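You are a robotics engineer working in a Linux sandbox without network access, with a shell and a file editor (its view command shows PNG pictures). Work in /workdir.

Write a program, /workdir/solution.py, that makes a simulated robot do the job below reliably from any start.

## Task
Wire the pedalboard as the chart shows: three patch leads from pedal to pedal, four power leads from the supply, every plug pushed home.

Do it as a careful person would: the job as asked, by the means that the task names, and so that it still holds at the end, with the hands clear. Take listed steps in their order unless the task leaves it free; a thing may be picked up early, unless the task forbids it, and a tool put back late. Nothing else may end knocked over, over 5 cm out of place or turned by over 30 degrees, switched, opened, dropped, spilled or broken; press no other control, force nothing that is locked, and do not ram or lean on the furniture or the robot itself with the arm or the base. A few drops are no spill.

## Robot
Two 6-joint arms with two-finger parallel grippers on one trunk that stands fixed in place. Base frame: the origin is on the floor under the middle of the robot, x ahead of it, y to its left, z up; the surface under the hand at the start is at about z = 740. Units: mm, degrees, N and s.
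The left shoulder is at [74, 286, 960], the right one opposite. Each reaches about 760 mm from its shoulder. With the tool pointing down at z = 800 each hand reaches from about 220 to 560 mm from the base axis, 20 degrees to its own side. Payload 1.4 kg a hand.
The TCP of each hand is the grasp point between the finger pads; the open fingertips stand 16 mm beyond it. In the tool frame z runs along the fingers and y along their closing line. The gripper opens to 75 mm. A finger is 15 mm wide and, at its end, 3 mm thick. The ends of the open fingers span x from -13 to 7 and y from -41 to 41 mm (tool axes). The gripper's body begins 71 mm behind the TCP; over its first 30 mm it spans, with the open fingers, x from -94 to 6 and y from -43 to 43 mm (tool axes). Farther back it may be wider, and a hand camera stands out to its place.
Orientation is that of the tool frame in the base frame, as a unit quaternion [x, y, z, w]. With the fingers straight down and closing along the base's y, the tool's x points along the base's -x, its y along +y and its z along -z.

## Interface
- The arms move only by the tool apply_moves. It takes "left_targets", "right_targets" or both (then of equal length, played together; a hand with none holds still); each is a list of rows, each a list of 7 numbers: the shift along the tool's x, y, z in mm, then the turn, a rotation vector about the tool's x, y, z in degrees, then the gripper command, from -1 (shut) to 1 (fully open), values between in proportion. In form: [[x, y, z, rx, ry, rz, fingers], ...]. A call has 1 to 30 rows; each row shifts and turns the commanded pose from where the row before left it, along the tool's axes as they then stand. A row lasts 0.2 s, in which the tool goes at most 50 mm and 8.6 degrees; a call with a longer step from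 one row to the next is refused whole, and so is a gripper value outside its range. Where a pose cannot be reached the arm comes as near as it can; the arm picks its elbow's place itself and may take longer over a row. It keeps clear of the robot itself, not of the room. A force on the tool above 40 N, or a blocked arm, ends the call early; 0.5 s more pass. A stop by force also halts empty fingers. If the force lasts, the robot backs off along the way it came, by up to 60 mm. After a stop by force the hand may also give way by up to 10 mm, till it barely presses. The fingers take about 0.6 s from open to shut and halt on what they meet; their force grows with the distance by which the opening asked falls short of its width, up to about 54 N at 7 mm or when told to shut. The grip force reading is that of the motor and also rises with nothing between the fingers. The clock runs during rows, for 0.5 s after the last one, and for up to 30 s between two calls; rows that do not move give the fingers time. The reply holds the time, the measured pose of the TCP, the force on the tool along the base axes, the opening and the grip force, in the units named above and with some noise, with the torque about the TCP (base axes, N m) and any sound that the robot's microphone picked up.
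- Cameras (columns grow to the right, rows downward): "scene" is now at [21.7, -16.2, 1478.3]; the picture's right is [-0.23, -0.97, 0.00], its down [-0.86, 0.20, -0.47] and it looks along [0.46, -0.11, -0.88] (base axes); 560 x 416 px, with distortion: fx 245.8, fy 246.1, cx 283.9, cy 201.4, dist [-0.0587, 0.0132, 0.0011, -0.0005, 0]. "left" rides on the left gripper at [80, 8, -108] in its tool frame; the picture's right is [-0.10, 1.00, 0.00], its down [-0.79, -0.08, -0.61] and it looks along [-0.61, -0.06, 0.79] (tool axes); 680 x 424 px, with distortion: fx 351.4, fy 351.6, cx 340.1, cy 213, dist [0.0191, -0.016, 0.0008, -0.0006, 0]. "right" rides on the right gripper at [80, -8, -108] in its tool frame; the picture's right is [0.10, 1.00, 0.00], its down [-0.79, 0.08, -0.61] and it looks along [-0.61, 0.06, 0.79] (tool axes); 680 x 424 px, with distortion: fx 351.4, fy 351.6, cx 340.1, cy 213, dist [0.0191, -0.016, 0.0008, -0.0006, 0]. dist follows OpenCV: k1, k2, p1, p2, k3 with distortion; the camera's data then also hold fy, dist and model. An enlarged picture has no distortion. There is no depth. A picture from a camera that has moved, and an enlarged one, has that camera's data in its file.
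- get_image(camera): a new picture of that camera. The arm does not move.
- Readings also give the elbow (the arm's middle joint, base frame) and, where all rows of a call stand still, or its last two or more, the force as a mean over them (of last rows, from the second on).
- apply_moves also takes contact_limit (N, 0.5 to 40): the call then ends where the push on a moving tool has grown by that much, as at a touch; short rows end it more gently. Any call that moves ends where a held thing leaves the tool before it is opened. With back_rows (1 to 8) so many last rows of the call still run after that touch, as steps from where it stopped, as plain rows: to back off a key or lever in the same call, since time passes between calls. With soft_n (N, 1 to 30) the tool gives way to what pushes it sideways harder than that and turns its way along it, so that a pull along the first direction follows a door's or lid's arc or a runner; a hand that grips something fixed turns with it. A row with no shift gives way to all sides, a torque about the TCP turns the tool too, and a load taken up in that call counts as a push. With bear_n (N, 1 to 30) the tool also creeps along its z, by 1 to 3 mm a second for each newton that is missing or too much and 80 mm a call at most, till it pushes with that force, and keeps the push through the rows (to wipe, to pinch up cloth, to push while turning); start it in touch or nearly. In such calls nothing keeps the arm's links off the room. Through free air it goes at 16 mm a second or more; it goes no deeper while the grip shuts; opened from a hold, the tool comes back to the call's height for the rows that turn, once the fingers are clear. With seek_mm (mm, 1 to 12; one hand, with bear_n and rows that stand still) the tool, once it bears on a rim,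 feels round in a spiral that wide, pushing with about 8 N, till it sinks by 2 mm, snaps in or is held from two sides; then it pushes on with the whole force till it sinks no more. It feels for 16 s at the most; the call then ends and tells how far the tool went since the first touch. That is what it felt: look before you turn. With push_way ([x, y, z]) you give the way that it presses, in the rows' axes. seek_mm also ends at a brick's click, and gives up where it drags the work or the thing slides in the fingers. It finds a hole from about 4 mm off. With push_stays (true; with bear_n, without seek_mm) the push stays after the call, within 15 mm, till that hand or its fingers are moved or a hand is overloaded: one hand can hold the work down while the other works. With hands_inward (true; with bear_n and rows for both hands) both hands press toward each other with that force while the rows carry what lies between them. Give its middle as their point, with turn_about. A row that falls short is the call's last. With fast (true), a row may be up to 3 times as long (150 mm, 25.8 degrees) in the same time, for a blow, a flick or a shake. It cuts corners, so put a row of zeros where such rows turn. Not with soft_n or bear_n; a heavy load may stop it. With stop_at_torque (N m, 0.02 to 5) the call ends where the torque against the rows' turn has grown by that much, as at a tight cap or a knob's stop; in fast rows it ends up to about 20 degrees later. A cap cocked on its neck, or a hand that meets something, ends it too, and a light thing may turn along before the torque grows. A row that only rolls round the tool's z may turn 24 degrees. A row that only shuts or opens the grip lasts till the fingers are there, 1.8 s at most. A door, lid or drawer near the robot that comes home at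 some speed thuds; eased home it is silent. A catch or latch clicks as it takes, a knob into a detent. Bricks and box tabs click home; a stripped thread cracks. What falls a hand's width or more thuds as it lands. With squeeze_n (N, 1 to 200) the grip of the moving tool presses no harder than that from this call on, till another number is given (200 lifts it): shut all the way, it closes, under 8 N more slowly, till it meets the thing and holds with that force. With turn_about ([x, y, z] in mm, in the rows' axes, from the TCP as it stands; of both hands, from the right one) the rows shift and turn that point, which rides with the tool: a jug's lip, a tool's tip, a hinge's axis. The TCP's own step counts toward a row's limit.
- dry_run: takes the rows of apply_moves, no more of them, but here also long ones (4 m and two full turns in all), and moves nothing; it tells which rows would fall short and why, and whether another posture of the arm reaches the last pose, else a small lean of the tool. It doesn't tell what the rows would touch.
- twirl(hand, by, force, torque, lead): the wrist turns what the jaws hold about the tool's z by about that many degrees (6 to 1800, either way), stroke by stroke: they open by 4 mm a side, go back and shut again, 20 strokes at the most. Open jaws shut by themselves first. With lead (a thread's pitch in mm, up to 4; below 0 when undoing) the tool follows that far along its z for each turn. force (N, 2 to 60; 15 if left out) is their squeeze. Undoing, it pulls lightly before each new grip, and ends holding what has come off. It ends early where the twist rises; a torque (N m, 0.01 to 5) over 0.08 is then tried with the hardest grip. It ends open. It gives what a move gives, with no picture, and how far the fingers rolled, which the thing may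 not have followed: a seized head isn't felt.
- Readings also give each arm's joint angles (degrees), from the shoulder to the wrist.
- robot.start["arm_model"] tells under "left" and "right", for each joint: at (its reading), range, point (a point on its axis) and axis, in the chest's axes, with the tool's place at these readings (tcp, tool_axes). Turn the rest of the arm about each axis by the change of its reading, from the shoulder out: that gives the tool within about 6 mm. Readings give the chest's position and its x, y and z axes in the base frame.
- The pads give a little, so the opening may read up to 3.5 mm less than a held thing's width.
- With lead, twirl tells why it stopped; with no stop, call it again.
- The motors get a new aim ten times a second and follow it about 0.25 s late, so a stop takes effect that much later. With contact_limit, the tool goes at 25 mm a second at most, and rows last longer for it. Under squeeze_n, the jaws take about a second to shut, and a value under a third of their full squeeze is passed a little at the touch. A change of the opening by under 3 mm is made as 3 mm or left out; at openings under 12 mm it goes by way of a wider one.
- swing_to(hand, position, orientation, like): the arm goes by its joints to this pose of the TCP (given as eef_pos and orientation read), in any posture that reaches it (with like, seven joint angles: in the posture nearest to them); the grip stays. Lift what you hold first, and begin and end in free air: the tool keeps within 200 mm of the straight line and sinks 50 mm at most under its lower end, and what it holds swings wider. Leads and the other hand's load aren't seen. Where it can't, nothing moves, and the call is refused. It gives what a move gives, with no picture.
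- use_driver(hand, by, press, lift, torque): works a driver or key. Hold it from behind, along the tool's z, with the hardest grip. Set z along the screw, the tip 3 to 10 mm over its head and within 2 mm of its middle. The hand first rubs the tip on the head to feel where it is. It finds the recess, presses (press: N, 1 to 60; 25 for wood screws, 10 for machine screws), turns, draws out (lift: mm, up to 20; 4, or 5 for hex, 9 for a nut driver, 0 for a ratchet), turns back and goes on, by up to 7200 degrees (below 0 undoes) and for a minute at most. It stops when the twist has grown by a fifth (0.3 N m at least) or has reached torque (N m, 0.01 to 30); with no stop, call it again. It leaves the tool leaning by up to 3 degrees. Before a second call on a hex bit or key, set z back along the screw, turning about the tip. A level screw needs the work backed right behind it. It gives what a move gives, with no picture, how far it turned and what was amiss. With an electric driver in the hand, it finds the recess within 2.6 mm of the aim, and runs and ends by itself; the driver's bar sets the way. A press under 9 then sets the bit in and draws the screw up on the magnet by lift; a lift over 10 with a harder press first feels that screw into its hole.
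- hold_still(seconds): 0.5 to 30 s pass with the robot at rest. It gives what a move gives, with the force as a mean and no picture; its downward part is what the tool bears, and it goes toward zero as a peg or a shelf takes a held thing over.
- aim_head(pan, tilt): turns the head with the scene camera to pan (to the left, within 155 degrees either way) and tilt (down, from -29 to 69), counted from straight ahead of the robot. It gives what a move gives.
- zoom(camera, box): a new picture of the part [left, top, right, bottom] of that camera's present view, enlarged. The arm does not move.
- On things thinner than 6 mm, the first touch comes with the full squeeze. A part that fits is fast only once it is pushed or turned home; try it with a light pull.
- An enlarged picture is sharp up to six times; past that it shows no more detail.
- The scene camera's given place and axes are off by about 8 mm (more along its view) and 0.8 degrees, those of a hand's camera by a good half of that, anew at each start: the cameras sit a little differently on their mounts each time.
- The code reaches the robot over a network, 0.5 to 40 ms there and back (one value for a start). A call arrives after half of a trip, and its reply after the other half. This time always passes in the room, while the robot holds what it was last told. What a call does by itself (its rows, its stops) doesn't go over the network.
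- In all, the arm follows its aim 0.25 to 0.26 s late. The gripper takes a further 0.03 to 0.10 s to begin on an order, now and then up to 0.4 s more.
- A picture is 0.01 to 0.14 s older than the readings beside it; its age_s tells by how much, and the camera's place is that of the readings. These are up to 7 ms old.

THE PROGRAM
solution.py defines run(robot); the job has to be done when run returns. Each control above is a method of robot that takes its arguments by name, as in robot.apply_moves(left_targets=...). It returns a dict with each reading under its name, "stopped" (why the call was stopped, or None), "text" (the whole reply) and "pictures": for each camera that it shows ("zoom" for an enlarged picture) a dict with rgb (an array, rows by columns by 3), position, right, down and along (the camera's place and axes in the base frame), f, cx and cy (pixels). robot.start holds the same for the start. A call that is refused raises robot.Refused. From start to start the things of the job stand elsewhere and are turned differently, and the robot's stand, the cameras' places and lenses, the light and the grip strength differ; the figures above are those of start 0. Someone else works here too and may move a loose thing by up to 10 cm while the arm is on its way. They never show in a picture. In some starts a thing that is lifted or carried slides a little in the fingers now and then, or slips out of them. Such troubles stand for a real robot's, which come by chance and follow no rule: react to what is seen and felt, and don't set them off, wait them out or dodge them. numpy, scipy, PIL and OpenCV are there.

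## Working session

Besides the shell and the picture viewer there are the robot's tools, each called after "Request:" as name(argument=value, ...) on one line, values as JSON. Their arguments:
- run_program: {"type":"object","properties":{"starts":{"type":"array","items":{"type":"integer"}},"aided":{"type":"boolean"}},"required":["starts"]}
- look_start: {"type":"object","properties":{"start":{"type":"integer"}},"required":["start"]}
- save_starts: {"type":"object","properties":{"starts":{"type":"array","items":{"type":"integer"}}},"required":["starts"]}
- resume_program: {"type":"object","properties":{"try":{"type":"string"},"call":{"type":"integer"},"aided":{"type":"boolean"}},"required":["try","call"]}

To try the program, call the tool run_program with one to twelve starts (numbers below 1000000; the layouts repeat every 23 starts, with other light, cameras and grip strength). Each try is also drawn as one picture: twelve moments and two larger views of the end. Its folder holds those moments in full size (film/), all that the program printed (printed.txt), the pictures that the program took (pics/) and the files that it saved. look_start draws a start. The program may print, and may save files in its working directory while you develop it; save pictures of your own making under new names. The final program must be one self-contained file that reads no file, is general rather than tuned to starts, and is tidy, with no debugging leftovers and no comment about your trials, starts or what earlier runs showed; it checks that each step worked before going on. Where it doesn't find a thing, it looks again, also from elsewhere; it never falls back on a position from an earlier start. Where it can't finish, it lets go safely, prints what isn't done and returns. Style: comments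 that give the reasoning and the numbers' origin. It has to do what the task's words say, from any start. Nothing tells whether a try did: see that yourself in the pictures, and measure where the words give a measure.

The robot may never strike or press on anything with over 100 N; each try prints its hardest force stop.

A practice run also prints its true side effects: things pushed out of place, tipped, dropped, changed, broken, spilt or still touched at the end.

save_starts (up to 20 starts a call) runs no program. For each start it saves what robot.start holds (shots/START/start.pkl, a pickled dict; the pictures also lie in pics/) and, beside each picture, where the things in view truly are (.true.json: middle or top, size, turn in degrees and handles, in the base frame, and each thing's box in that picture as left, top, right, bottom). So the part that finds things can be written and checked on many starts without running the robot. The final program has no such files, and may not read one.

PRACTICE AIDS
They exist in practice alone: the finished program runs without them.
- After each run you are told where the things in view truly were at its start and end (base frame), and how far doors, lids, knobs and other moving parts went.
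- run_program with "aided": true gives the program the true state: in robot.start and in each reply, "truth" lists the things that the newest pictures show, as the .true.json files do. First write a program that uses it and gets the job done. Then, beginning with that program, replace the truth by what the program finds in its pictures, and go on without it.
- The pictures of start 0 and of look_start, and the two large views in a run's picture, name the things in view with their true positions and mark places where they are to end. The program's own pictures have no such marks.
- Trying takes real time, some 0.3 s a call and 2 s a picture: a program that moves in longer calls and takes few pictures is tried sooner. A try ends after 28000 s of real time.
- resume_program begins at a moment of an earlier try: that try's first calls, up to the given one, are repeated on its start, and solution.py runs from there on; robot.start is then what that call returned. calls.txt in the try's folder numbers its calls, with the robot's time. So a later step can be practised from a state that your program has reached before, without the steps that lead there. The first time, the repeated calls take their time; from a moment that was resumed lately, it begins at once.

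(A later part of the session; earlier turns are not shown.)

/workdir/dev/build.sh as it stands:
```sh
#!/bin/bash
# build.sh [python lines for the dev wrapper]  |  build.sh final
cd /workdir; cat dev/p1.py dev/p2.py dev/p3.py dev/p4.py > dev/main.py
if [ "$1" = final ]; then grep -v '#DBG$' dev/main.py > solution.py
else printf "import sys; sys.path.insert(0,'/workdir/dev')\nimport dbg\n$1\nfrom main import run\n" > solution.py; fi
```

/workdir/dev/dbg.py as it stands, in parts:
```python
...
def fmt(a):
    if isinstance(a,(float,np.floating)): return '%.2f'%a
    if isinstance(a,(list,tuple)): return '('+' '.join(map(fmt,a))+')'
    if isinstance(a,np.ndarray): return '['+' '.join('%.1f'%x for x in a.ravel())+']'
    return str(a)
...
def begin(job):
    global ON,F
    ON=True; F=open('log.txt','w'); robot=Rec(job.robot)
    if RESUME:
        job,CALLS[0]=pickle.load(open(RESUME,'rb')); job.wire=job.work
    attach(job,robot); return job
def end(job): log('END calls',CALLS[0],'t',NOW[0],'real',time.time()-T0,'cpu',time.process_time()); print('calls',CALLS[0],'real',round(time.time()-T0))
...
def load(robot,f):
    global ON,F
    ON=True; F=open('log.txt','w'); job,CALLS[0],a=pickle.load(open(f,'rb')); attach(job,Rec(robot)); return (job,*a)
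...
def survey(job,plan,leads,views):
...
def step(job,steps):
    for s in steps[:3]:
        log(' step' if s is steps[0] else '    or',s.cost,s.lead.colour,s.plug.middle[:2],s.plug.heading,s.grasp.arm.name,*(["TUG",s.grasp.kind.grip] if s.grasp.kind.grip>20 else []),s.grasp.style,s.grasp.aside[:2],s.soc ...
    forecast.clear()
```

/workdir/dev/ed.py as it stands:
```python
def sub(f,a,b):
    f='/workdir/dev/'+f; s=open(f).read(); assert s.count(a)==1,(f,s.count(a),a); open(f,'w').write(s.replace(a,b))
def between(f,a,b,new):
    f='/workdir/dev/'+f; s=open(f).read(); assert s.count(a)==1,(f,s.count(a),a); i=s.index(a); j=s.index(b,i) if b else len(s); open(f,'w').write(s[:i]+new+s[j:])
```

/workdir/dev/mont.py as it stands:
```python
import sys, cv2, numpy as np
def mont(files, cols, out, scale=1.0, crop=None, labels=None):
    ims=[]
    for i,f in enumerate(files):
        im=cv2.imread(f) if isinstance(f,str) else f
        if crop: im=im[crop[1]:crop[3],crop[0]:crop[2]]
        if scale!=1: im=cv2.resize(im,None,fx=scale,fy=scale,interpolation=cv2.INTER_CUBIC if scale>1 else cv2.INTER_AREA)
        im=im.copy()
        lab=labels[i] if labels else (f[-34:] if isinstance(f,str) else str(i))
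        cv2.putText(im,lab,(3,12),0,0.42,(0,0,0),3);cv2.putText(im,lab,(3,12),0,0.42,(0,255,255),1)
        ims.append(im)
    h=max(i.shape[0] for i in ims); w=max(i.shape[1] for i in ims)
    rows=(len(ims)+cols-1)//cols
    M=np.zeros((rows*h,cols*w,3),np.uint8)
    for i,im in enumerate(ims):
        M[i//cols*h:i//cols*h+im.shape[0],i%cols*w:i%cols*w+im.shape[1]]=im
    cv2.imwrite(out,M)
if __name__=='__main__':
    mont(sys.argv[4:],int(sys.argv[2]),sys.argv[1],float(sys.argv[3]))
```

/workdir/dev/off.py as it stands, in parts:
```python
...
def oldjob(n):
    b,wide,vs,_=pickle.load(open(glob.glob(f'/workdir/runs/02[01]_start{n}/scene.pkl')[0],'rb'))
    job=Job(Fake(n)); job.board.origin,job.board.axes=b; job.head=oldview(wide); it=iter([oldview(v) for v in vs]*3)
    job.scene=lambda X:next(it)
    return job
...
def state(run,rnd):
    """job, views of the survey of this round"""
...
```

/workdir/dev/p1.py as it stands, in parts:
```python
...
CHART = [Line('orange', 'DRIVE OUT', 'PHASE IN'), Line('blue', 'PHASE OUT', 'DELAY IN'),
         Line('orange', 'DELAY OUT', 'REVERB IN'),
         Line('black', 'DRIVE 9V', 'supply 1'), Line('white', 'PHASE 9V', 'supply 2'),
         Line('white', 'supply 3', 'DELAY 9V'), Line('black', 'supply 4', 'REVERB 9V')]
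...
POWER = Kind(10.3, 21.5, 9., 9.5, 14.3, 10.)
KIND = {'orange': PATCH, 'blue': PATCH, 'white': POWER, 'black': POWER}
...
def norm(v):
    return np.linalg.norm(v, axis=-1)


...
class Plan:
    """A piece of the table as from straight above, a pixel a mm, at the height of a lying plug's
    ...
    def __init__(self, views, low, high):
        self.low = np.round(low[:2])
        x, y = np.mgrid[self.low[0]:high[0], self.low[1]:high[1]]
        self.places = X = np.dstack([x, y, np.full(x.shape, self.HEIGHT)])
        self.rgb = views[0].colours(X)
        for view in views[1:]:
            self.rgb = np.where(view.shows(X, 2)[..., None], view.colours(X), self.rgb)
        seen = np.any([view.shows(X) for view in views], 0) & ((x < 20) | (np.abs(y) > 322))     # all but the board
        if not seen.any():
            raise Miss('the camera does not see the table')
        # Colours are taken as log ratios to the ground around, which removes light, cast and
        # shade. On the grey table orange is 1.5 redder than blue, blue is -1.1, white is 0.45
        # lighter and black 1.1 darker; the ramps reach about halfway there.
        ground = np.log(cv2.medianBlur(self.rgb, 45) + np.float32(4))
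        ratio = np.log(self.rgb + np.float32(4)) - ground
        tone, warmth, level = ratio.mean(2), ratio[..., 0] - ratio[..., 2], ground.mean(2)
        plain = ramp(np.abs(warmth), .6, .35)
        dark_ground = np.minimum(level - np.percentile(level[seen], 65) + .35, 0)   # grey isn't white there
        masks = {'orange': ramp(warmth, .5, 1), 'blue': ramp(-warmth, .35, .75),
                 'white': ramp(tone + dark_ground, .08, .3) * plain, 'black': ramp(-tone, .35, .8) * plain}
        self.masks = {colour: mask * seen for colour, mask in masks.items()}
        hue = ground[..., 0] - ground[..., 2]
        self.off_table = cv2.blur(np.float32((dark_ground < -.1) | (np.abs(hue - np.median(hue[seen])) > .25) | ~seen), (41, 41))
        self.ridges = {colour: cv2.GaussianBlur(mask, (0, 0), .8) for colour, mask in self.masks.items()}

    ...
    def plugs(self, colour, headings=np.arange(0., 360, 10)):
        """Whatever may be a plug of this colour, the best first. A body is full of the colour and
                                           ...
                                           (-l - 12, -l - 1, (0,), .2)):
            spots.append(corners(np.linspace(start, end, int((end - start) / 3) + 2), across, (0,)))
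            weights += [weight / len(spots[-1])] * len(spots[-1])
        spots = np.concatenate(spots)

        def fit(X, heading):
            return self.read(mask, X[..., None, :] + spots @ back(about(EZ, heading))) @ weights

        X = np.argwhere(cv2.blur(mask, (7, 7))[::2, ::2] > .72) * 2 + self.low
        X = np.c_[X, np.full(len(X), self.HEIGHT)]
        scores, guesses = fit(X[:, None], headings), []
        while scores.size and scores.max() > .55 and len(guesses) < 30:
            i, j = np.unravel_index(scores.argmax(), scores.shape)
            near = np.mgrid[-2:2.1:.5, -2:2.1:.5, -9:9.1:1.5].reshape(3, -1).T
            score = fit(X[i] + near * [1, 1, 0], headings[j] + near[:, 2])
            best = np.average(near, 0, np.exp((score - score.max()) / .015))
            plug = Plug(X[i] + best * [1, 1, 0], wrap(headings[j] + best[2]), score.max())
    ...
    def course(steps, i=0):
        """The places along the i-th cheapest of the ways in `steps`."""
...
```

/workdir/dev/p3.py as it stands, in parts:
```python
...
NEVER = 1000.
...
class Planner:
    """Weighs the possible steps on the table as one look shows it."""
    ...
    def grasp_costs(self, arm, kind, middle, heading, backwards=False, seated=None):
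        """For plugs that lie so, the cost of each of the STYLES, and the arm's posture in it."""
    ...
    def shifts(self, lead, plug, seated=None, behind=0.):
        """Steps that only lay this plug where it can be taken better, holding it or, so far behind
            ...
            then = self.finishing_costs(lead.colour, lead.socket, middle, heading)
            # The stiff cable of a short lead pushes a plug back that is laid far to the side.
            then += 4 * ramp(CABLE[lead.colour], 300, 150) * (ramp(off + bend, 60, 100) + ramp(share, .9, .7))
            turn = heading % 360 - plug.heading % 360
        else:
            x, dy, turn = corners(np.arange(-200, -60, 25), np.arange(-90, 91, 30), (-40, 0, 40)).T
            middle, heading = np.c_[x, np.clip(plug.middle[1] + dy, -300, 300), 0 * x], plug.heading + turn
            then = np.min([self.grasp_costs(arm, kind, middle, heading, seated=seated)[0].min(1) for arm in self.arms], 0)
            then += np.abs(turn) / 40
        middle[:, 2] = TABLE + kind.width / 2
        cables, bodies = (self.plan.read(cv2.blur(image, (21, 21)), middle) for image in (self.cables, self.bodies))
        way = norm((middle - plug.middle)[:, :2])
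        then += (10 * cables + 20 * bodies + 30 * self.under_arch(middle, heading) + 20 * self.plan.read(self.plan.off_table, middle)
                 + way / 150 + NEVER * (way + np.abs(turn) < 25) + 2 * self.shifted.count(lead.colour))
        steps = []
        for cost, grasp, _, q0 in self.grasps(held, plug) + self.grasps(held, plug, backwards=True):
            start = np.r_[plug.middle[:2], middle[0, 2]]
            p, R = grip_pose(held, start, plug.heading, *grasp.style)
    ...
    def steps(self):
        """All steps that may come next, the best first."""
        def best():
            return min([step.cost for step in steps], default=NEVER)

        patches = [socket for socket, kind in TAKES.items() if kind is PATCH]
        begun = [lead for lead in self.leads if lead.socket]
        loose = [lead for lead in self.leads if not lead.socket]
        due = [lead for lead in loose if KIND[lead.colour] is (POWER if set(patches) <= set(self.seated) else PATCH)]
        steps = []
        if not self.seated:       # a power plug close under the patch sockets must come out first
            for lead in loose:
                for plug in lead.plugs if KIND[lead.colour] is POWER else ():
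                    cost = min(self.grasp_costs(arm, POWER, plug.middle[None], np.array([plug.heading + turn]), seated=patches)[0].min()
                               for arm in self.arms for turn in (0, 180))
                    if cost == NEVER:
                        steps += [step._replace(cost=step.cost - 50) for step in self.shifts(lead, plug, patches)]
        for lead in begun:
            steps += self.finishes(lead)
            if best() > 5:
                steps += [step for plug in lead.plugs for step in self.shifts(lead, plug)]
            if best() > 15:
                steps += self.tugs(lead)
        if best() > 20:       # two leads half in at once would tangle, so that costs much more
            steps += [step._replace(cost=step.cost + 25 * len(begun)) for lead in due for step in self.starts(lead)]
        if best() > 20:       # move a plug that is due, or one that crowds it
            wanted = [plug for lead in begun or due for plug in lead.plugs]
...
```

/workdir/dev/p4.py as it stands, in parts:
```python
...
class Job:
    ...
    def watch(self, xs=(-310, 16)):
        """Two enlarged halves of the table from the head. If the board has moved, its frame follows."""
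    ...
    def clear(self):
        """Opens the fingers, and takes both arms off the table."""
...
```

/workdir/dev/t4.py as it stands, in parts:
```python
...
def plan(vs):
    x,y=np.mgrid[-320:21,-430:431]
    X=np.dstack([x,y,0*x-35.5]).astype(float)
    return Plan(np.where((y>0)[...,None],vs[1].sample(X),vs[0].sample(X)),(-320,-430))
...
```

```bash
cd /workdir/dev; cat > e1.py <<'E'
from ed import *
between('p3.py',"        if not self.seated:       # a power plug","        for lead in begun:\n","""        if not self.seated:       # a power lead whose plugs both lie close under the patch sockets must come out first
            for lead in (lead for lead in loose if KIND[lead.colour] is POWER):
                middle, heading, _ = map(np.array, zip(*lead.plugs))
                if min(self.grasp_costs(arm, POWER, middle, heading, seated=patches)[0].min() for arm in self.arms) == NEVER:
                    steps += [step._replace(cost=step.cost - 50) for plug in lead.plugs for step in self.shifts(lead, plug, patches)]
""")
sub('p3.py',"""            then += np.abs(turn) / 40
""","""            # A cable is better drawn than pushed, which might shove its other end off the table.
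            far = max(lead.course[[0, -1]], key=lambda end: norm(end - plug.middle))[:2]
            then += np.abs(turn) / 40 + np.maximum(norm(plug.middle[:2] - far) - norm(middle[:, :2] - far), 0) / 15
""")
sub('dbg.py',"""        job,CALLS[0]=pickle.load(open(RESUME,'rb')); job.wire=job.work
""","""        fresh=job; job,CALLS[0]=pickle.load(open(RESUME,'rb')); job.wire=job.work
        for k,v in fresh.__dict__.items(): job.__dict__.setdefault(k,v)
""")
E
python e1.py; ./build.sh "dbg.STOP=34"; cat > t6.py <<'E'
from off import *
main.board_shift=lambda v,r:(np.zeros(3),0.)
log=dbg.log; dbg.log=lambda *a: None if a[0] in('slid','    or') or (a[0]==' lead' and a[3]<20) else log(*a)
for n in map(int,sys.argv[1:]):
    job=oldjob(n); t=time.time(); vs=job.watch(); plan,leads=job.survey(vs); t1=time.time()
    P=Planner(job,vs[0],plan,leads); st=P.steps(); print('##',n,len(leads),round(t1-t,1),round(time.time()-t1,1))
    dbg.step(job,st)
E
python t6.py $(seq 0 22) | cut -c1-170
```

```text
## 0 7 1.5 2.7
 step 7.83 orange [-179.1 299.1] 74.50 left (0.00 0.00 20.00 0.00) [0.0 0.0] DRIVE OUT (6 [-72.0 302.0] [-192.9 206.2] -142.00)
## 1 7 2.2 1.8
 step 7.02 orange [-150.9 327.1] 81.44 left (0.00 0.00 30.00 0.00) [0.0 0.0] DRIVE OUT (0 [-98.3 250.4] [-185.6 186.4] -142.00)
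## 2 7 2.1 2.0
 step 10.95 orange [-137.3 96.7] -71.80 left (0.00 0.00 30.00 0.00) [0.0 0.0] DRIVE OUT (4 [-72.0 282.0] [-151.3 159.1] -151.88)
## 3 7 1.8 1.7
 step 7.60 orange [-162.8 -252.7] -83.18 right (8.00 0.00 20.00 0.00) [0.0 0.0] REVERB IN (0 [-102.3 -225.6] [-180.8 -142.2] 142.00)
## 4 7 1.5 1.5
 step 8.05 orange [-209.4 276.8] 84.37 left (0.00 0.00 30.00 0.00) [0.0 0.0] DRIVE OUT (1 [-72.0 282.0] [-183.9 174.1] -142.00)
## 5 7 1.6 1.3
 step 7.55 orange [-200.8 -308.9] -90.72 right (0.00 0.00 20.00 0.00) [0.0 0.0] REVERB IN (0 [-114.9 -244.3] [-190.5 -173.4] 142.00)
## 6 7 1.7 1.5
 step 8.51 orange [-171.9 240.7] 87.29 left (-8.00 0.00 20.00 0.00) [0.0 0.0] DRIVE OUT (0 [-105.3 221.6] [-180.8 142.2] -142.00)
## 7 7 1.4 3.0
 step 8.96 blue [-264.3 232.9] 98.10 left (0.00 0.00 30.00 0.00) [0.0 0.0] PHASE OUT (0 [-136.1 148.3] [-217.4 -76.8] -80.18)
## 8 7 2.2 1.6
 step 8.84 orange [-175.0 -266.0] -90.12 right (8.00 0.00 20.00 0.00) [0.0 0.0] REVERB IN (0 [-106.3 -230.0] [-180.8 -142.2] 142.00)
 lead black None 45 (([-53.0 -238.0] -90 1.02))
## 9 7 1.9 1.6
 step 9.36 orange [-174.0 -76.0] 80.21 right (0.00 0.00 30.00 2.50) [0.0 0.0] REVERB IN (4 [-72.0 -282.0] [-153.1 -154.6] 142.00)
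## 10 7 1.8 1.8
 step 9.37 orange [-223.3 -79.7] 113.55 right (0.00 0.00 30.00 0.00) [0.0 0.0] REVERB IN (4 [-72.0 -282.0] [-152.0 -155.3] 142.69)
 lead black None 33 (([-146.0 48.0] -101 1.03) ([-81.0 346.0] 77 1.00))
## 11 7 1.7 2.1
 step 6.49 orange [-188.1 -101.1] -94.20 left (0.00 0.00 30.00 0.00) [0.0 0.0] DRIVE OUT (0 [-110.7 107.6] [-180.8 142.2] -142.00)
## 12 7 1.8 2.1
 step 8.77 orange [-163.9 -292.6] -97.09 left (0.00 0.00 30.00 0.00) [0.0 0.0] REVERB IN (0 [-102.6 -238.9] [-165.6 -153.9] 142.00)
## 13 7 1.9 2.5
 step 7.97 orange [-160.0 -98.7] 78.35 right (0.00 0.00 30.00 0.00) [0.0 0.0] DELAY OUT (0 [-101.3 -144.9] [-183.6 -231.0] -142.00)
## 14 7 1.8 1.9
 step 7.90 blue [-255.8 173.0] 95.61 left (0.00 0.00 30.00 0.00) [0.0 0.0] PHASE OUT (0 [-133.3 128.3] [-221.6 -138.8] -82.26)
## 15 7 1.9 1.2
 step 8.84 orange [-133.3 317.3] 89.09 left (0.00 0.00 30.00 0.00) [0.0 0.0] DRIVE OUT (0 [-92.4 247.1] [-150.3 176.6] -142.00)
## 16 7 1.6 2.2
 step 9.45 orange [-193.3 -267.7] -94.10 right (0.00 0.00 30.00 0.00) [0.0 0.0] REVERB IN (0 [-112.4 -230.6] [-180.8 -142.2] 142.00)
## 17 7 1.9 1.5
 step 8.98 orange [-186.3 -58.1] 80.04 right (0.00 0.00 30.00 2.50) [0.0 0.0] REVERB IN (4 [-72.0 -282.0] [-154.2 -154.1] 142.00)
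## 18 7 1.8 1.2
 step 8.13 orange [-199.7 -205.4] -93.41 left (0.00 0.00 30.00 0.00) [0.0 0.0] DRIVE OUT (0 [-114.6 72.9] [-180.8 142.2] -142.00)
## 19 7 1.6 1.9
 step 9.60 orange [-167.9 -315.8] -96.22 right (0.00 0.00 20.00 0.00) [0.0 0.0] REVERB IN (0 [-104.0 -246.6] [-170.7 -176.8] 142.00)
## 20 7 1.6 1.4
 step 8.34 orange [-206.2 -227.6] -89.28 right (0.00 0.00 20.00 0.00) [0.0 0.0] REVERB IN (0 [-116.7 -217.2] [-180.8 -142.2] 142.00)
## 21 7 1.7 1.3
 step 8.55 orange [-131.6 216.4] 90.45 left (0.00 0.00 20.00 2.50) [0.0 0.0] DRIVE OUT (0 [-91.9 213.5] [-180.8 142.2] -142.00)
## 22 7 1.8 1.7
 step 8.76 orange [-152.0 -230.4] -84.68 right (16.00 0.00 20.00 0.00) [0.0 0.0] REVERB IN (0 [-98.7 -218.1] [-180.8 -142.2] 142.00)
```

```bash
cd /workdir/dev; cat > t9.py <<'E'
from off import *
main.board_shift=lambda v,r:(np.zeros(3),0.)
job=oldjob(9); vs=job.watch(); plan,leads=job.survey(vs)
print([(p.middle.round(),round(p.heading),round(p.score,2)) for p in plan.plugs('black')])
p2=Plan(vs,np.array([-320,-430]),np.array([20,430])); print([(p.middle.round(),round(p.heading),round(p.score,2)) for p in p2.plugs('black')])
a=plan.rgb[::-1,::-1,::-1][40:220,200:720]; b=np.uint8(np.dstack([plan.masks['black']]*3)*255)[::-1,::-1][40:220,200:720]
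cv2.imwrite('m1.png',cv2.resize(np.vstack([a,b]),None,fx=2,fy=2))
E
python t9.py
```

```text
slid ([0.0 0.0 0.0] 0.00)
 lead orange None 1 (([-166.0 122.0] -73 1.16) ([-220.0 300.0] 106 1.15))
 lead orange None 1 (([-174.0 -76.0] 80 1.18) ([-203.0 -259.0] -98 1.18))
 lead blue None 2 (([-239.0 209.0] 91 1.19) ([-232.0 -131.0] -89 1.18))
 lead white None 4 (([-123.0 -277.0] -88 1.19) ([-128.0 -60.0] 91 1.15))
 lead white None 4 (([-51.0 210.0] 72 1.19) ([-114.0 0.0] -105 1.16))
 lead black None 6 (([-140.0 311.0] 85 1.02) ([-148.0 6.0] -98 0.91))
 lead black None 45 (([-53.0 -238.0] -90 1.02))
[(array([-140.,  311.,  -36.]), 85, 1.02), (array([ -53., -238.,  -36.]), -90, 1.02), (array([-148.,    6.,  -36.]), -98, 0.91), (array([   3., -296.,  -36.]), -88, 0.84), (array([-143.,  287.,  -36.]), -93, 0.7)]
[(array([-140.,  311.,  -36.]), 85, 1.02), (array([ -53., -238.,  -36.]), -90, 1.02), (array([-148.,    6.,  -36.]), -98, 0.91), (array([  20., -192.,  -36.]), 180, 0.86), (array([   3., -296.,  -36.]), -89, 0.86), (array([ 20., 198., -36.]), -179, 0.73), (array([-143.,  287.,  -36.]), -93, 0.7)]
```

View /workdir/dev/m1.png

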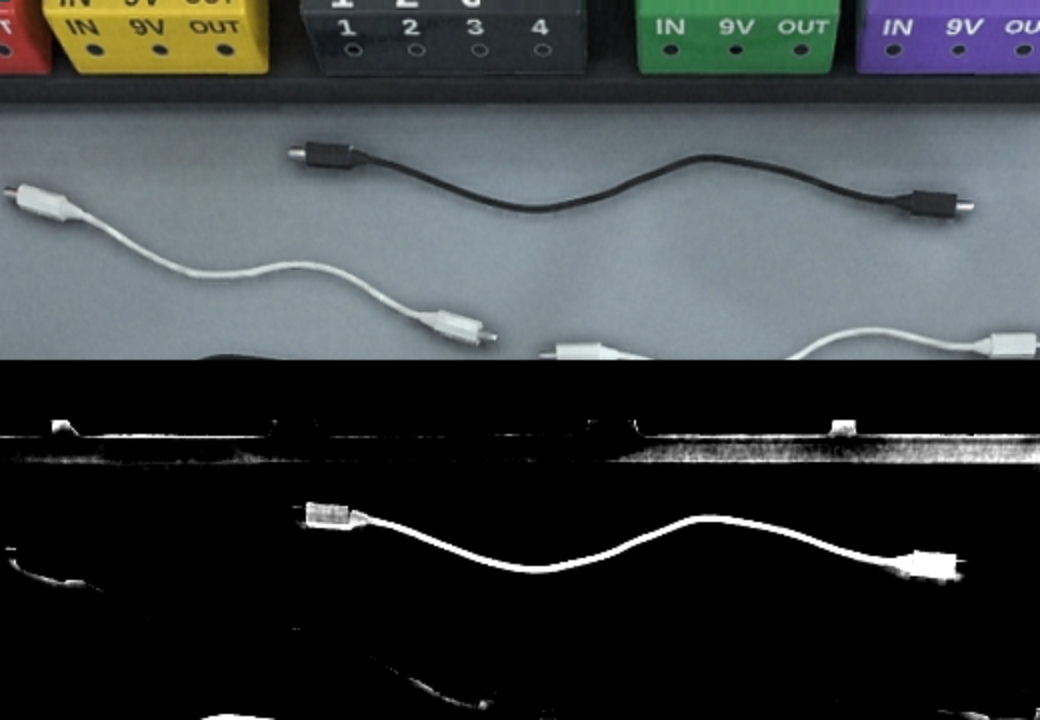

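```bash
cd /workdir/dev; cat > e1.py <<'E'
from ed import *
sub('p1.py',"((x < 20) | (np.abs(y) > 322))","((x < -5) | (np.abs(y) > 322))")
sub('p1.py',"""        ground = np.log(cv2.medianBlur(self.rgb, 45) + np.float32(4))
""","""        table = np.where(seen[..., None], self.rgb, np.uint8(np.median(self.rgb[seen], 0)))
        ground = np.log(cv2.medianBlur(table, 45) + np.float32(4))
""")
sub('p1.py',"[::2, ::2] > .72)","[::2, ::2] > .66)")
E
python e1.py; ./build.sh "dbg.STOP=34"; python t6.py $(seq 0 22) | grep -v step | cut -c1-170; cat > t9.py <<'E'
from off import *
import re
log=dbg.log; out=[]
dbg.log=lambda *a: out.append(a) if a[0]==' lead' else None
for run in sys.argv[1:]:
    for f in sorted(glob.glob(f'/workdir/runs/{run}/plan*.png')):
        r=int(f[-6:-4]); job,vs=state(run,r); out.clear(); plan,leads=job.survey(vs)
        want=sum(not set(l[1:])<=set(job.seated) for l in CHART)
        bad=[a for a in out if a[3]>20]
        if bad or len(leads)!=want: print(run,r,len(leads),want,[dbg.fmt(a[1:]) for a in bad])
E
python t9.py 046_start3 046_start5 046_start11 042_start0 042_start1
```

```text
## 0 7 1.7 2.8
## 1 7 1.8 1.7
## 2 7 2.4 1.9
## 3 7 1.7 1.7
## 4 7 1.8 1.6
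## 5 7 1.7 1.4
## 6 7 1.9 1.5
## 7 7 1.6 2.8
## 8 7 2.1 1.5
## 9 7 2.0 1.6
## 10 7 1.6 1.9
 lead black None 33 (([-146.0 48.0] -101 1.03) ([-81.0 346.0] 77 1.00))
## 11 7 2.0 2.4
## 12 7 2.1 2.0
## 13 7 1.8 2.6
## 14 7 1.8 1.9
## 15 7 1.7 1.3
## 16 7 1.7 2.3
## 17 7 2.2 1.5
## 18 7 1.8 1.2
## 19 7 1.7 2.0
## 20 7 1.8 1.5
## 21 7 2.3 1.4
## 22 7 1.7 1.5
046_start5 12 3 3 ['(white PHASE 9V 29 (([-156.0 114.0] 42 0.82)))', '(black None 22 (([-75.0 -118.0] -70 1.01) ([-168.0 173.0] 105 0.95)))']
046_start11 1 7 7 ['(black None 33 (([-81.0 346.0] 76 1.07) ([-146.0 48.0] -103 1.02)))']
046_start11 2 7 7 ['(black None 33 (([-81.0 346.0] 77 1.08) ([-146.0 48.0] -104 1.03)))']
046_start11 3 7 7 ['(black None 35 (([-81.0 346.0] 77 1.07) ([-146.0 48.0] -101 0.98)))']
046_start11 4 7 7 ['(black None 35 (([-81.0 346.0] 77 1.08) ([-146.0 48.0] -103 0.97)))']
046_start11 5 6 6 ['(black None 35 (([-81.0 346.0] 77 1.09) ([-146.0 48.0] -103 0.99)))']
046_start11 6 6 6 ['(black None 35 (([-81.0 346.0] 77 1.07) ([-146.0 48.0] -102 0.97)))']
046_start11 7 5 5 ['(black None 34 (([-81.0 346.0] 77 1.07) ([-146.0 48.0] -103 1.00)))']
042_start0 11 3 3 ['(white None 24 (([-91.0 -291.0] -93 1.18) ([-76.0 -72.0] 86 0.70)))']
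042_start0 12 3 3 ['(white None 23 (([-91.0 -291.0] -93 1.18) ([-77.0 -80.0] 82 0.69)))']
042_start0 13 2 2 ['(white None 27 (([-91.0 -291.0] -93 1.17) ([-76.0 -74.0] 108 0.85)))']
042_start0 14 2 2 ['(white None 28 (([-91.0 -291.0] -93 1.18) ([-76.0 -73.0] 109 0.83)))']
042_start0 15 2 2 ['(white None 28 (([-91.0 -291.0] -93 1.18) ([-76.0 -74.0] 109 0.83)))']
042_start0 16 1 1 ['(white None 30 (([-91.0 -291.0] -93 1.18) ([-76.0 -74.0] 113 0.79)))']
```

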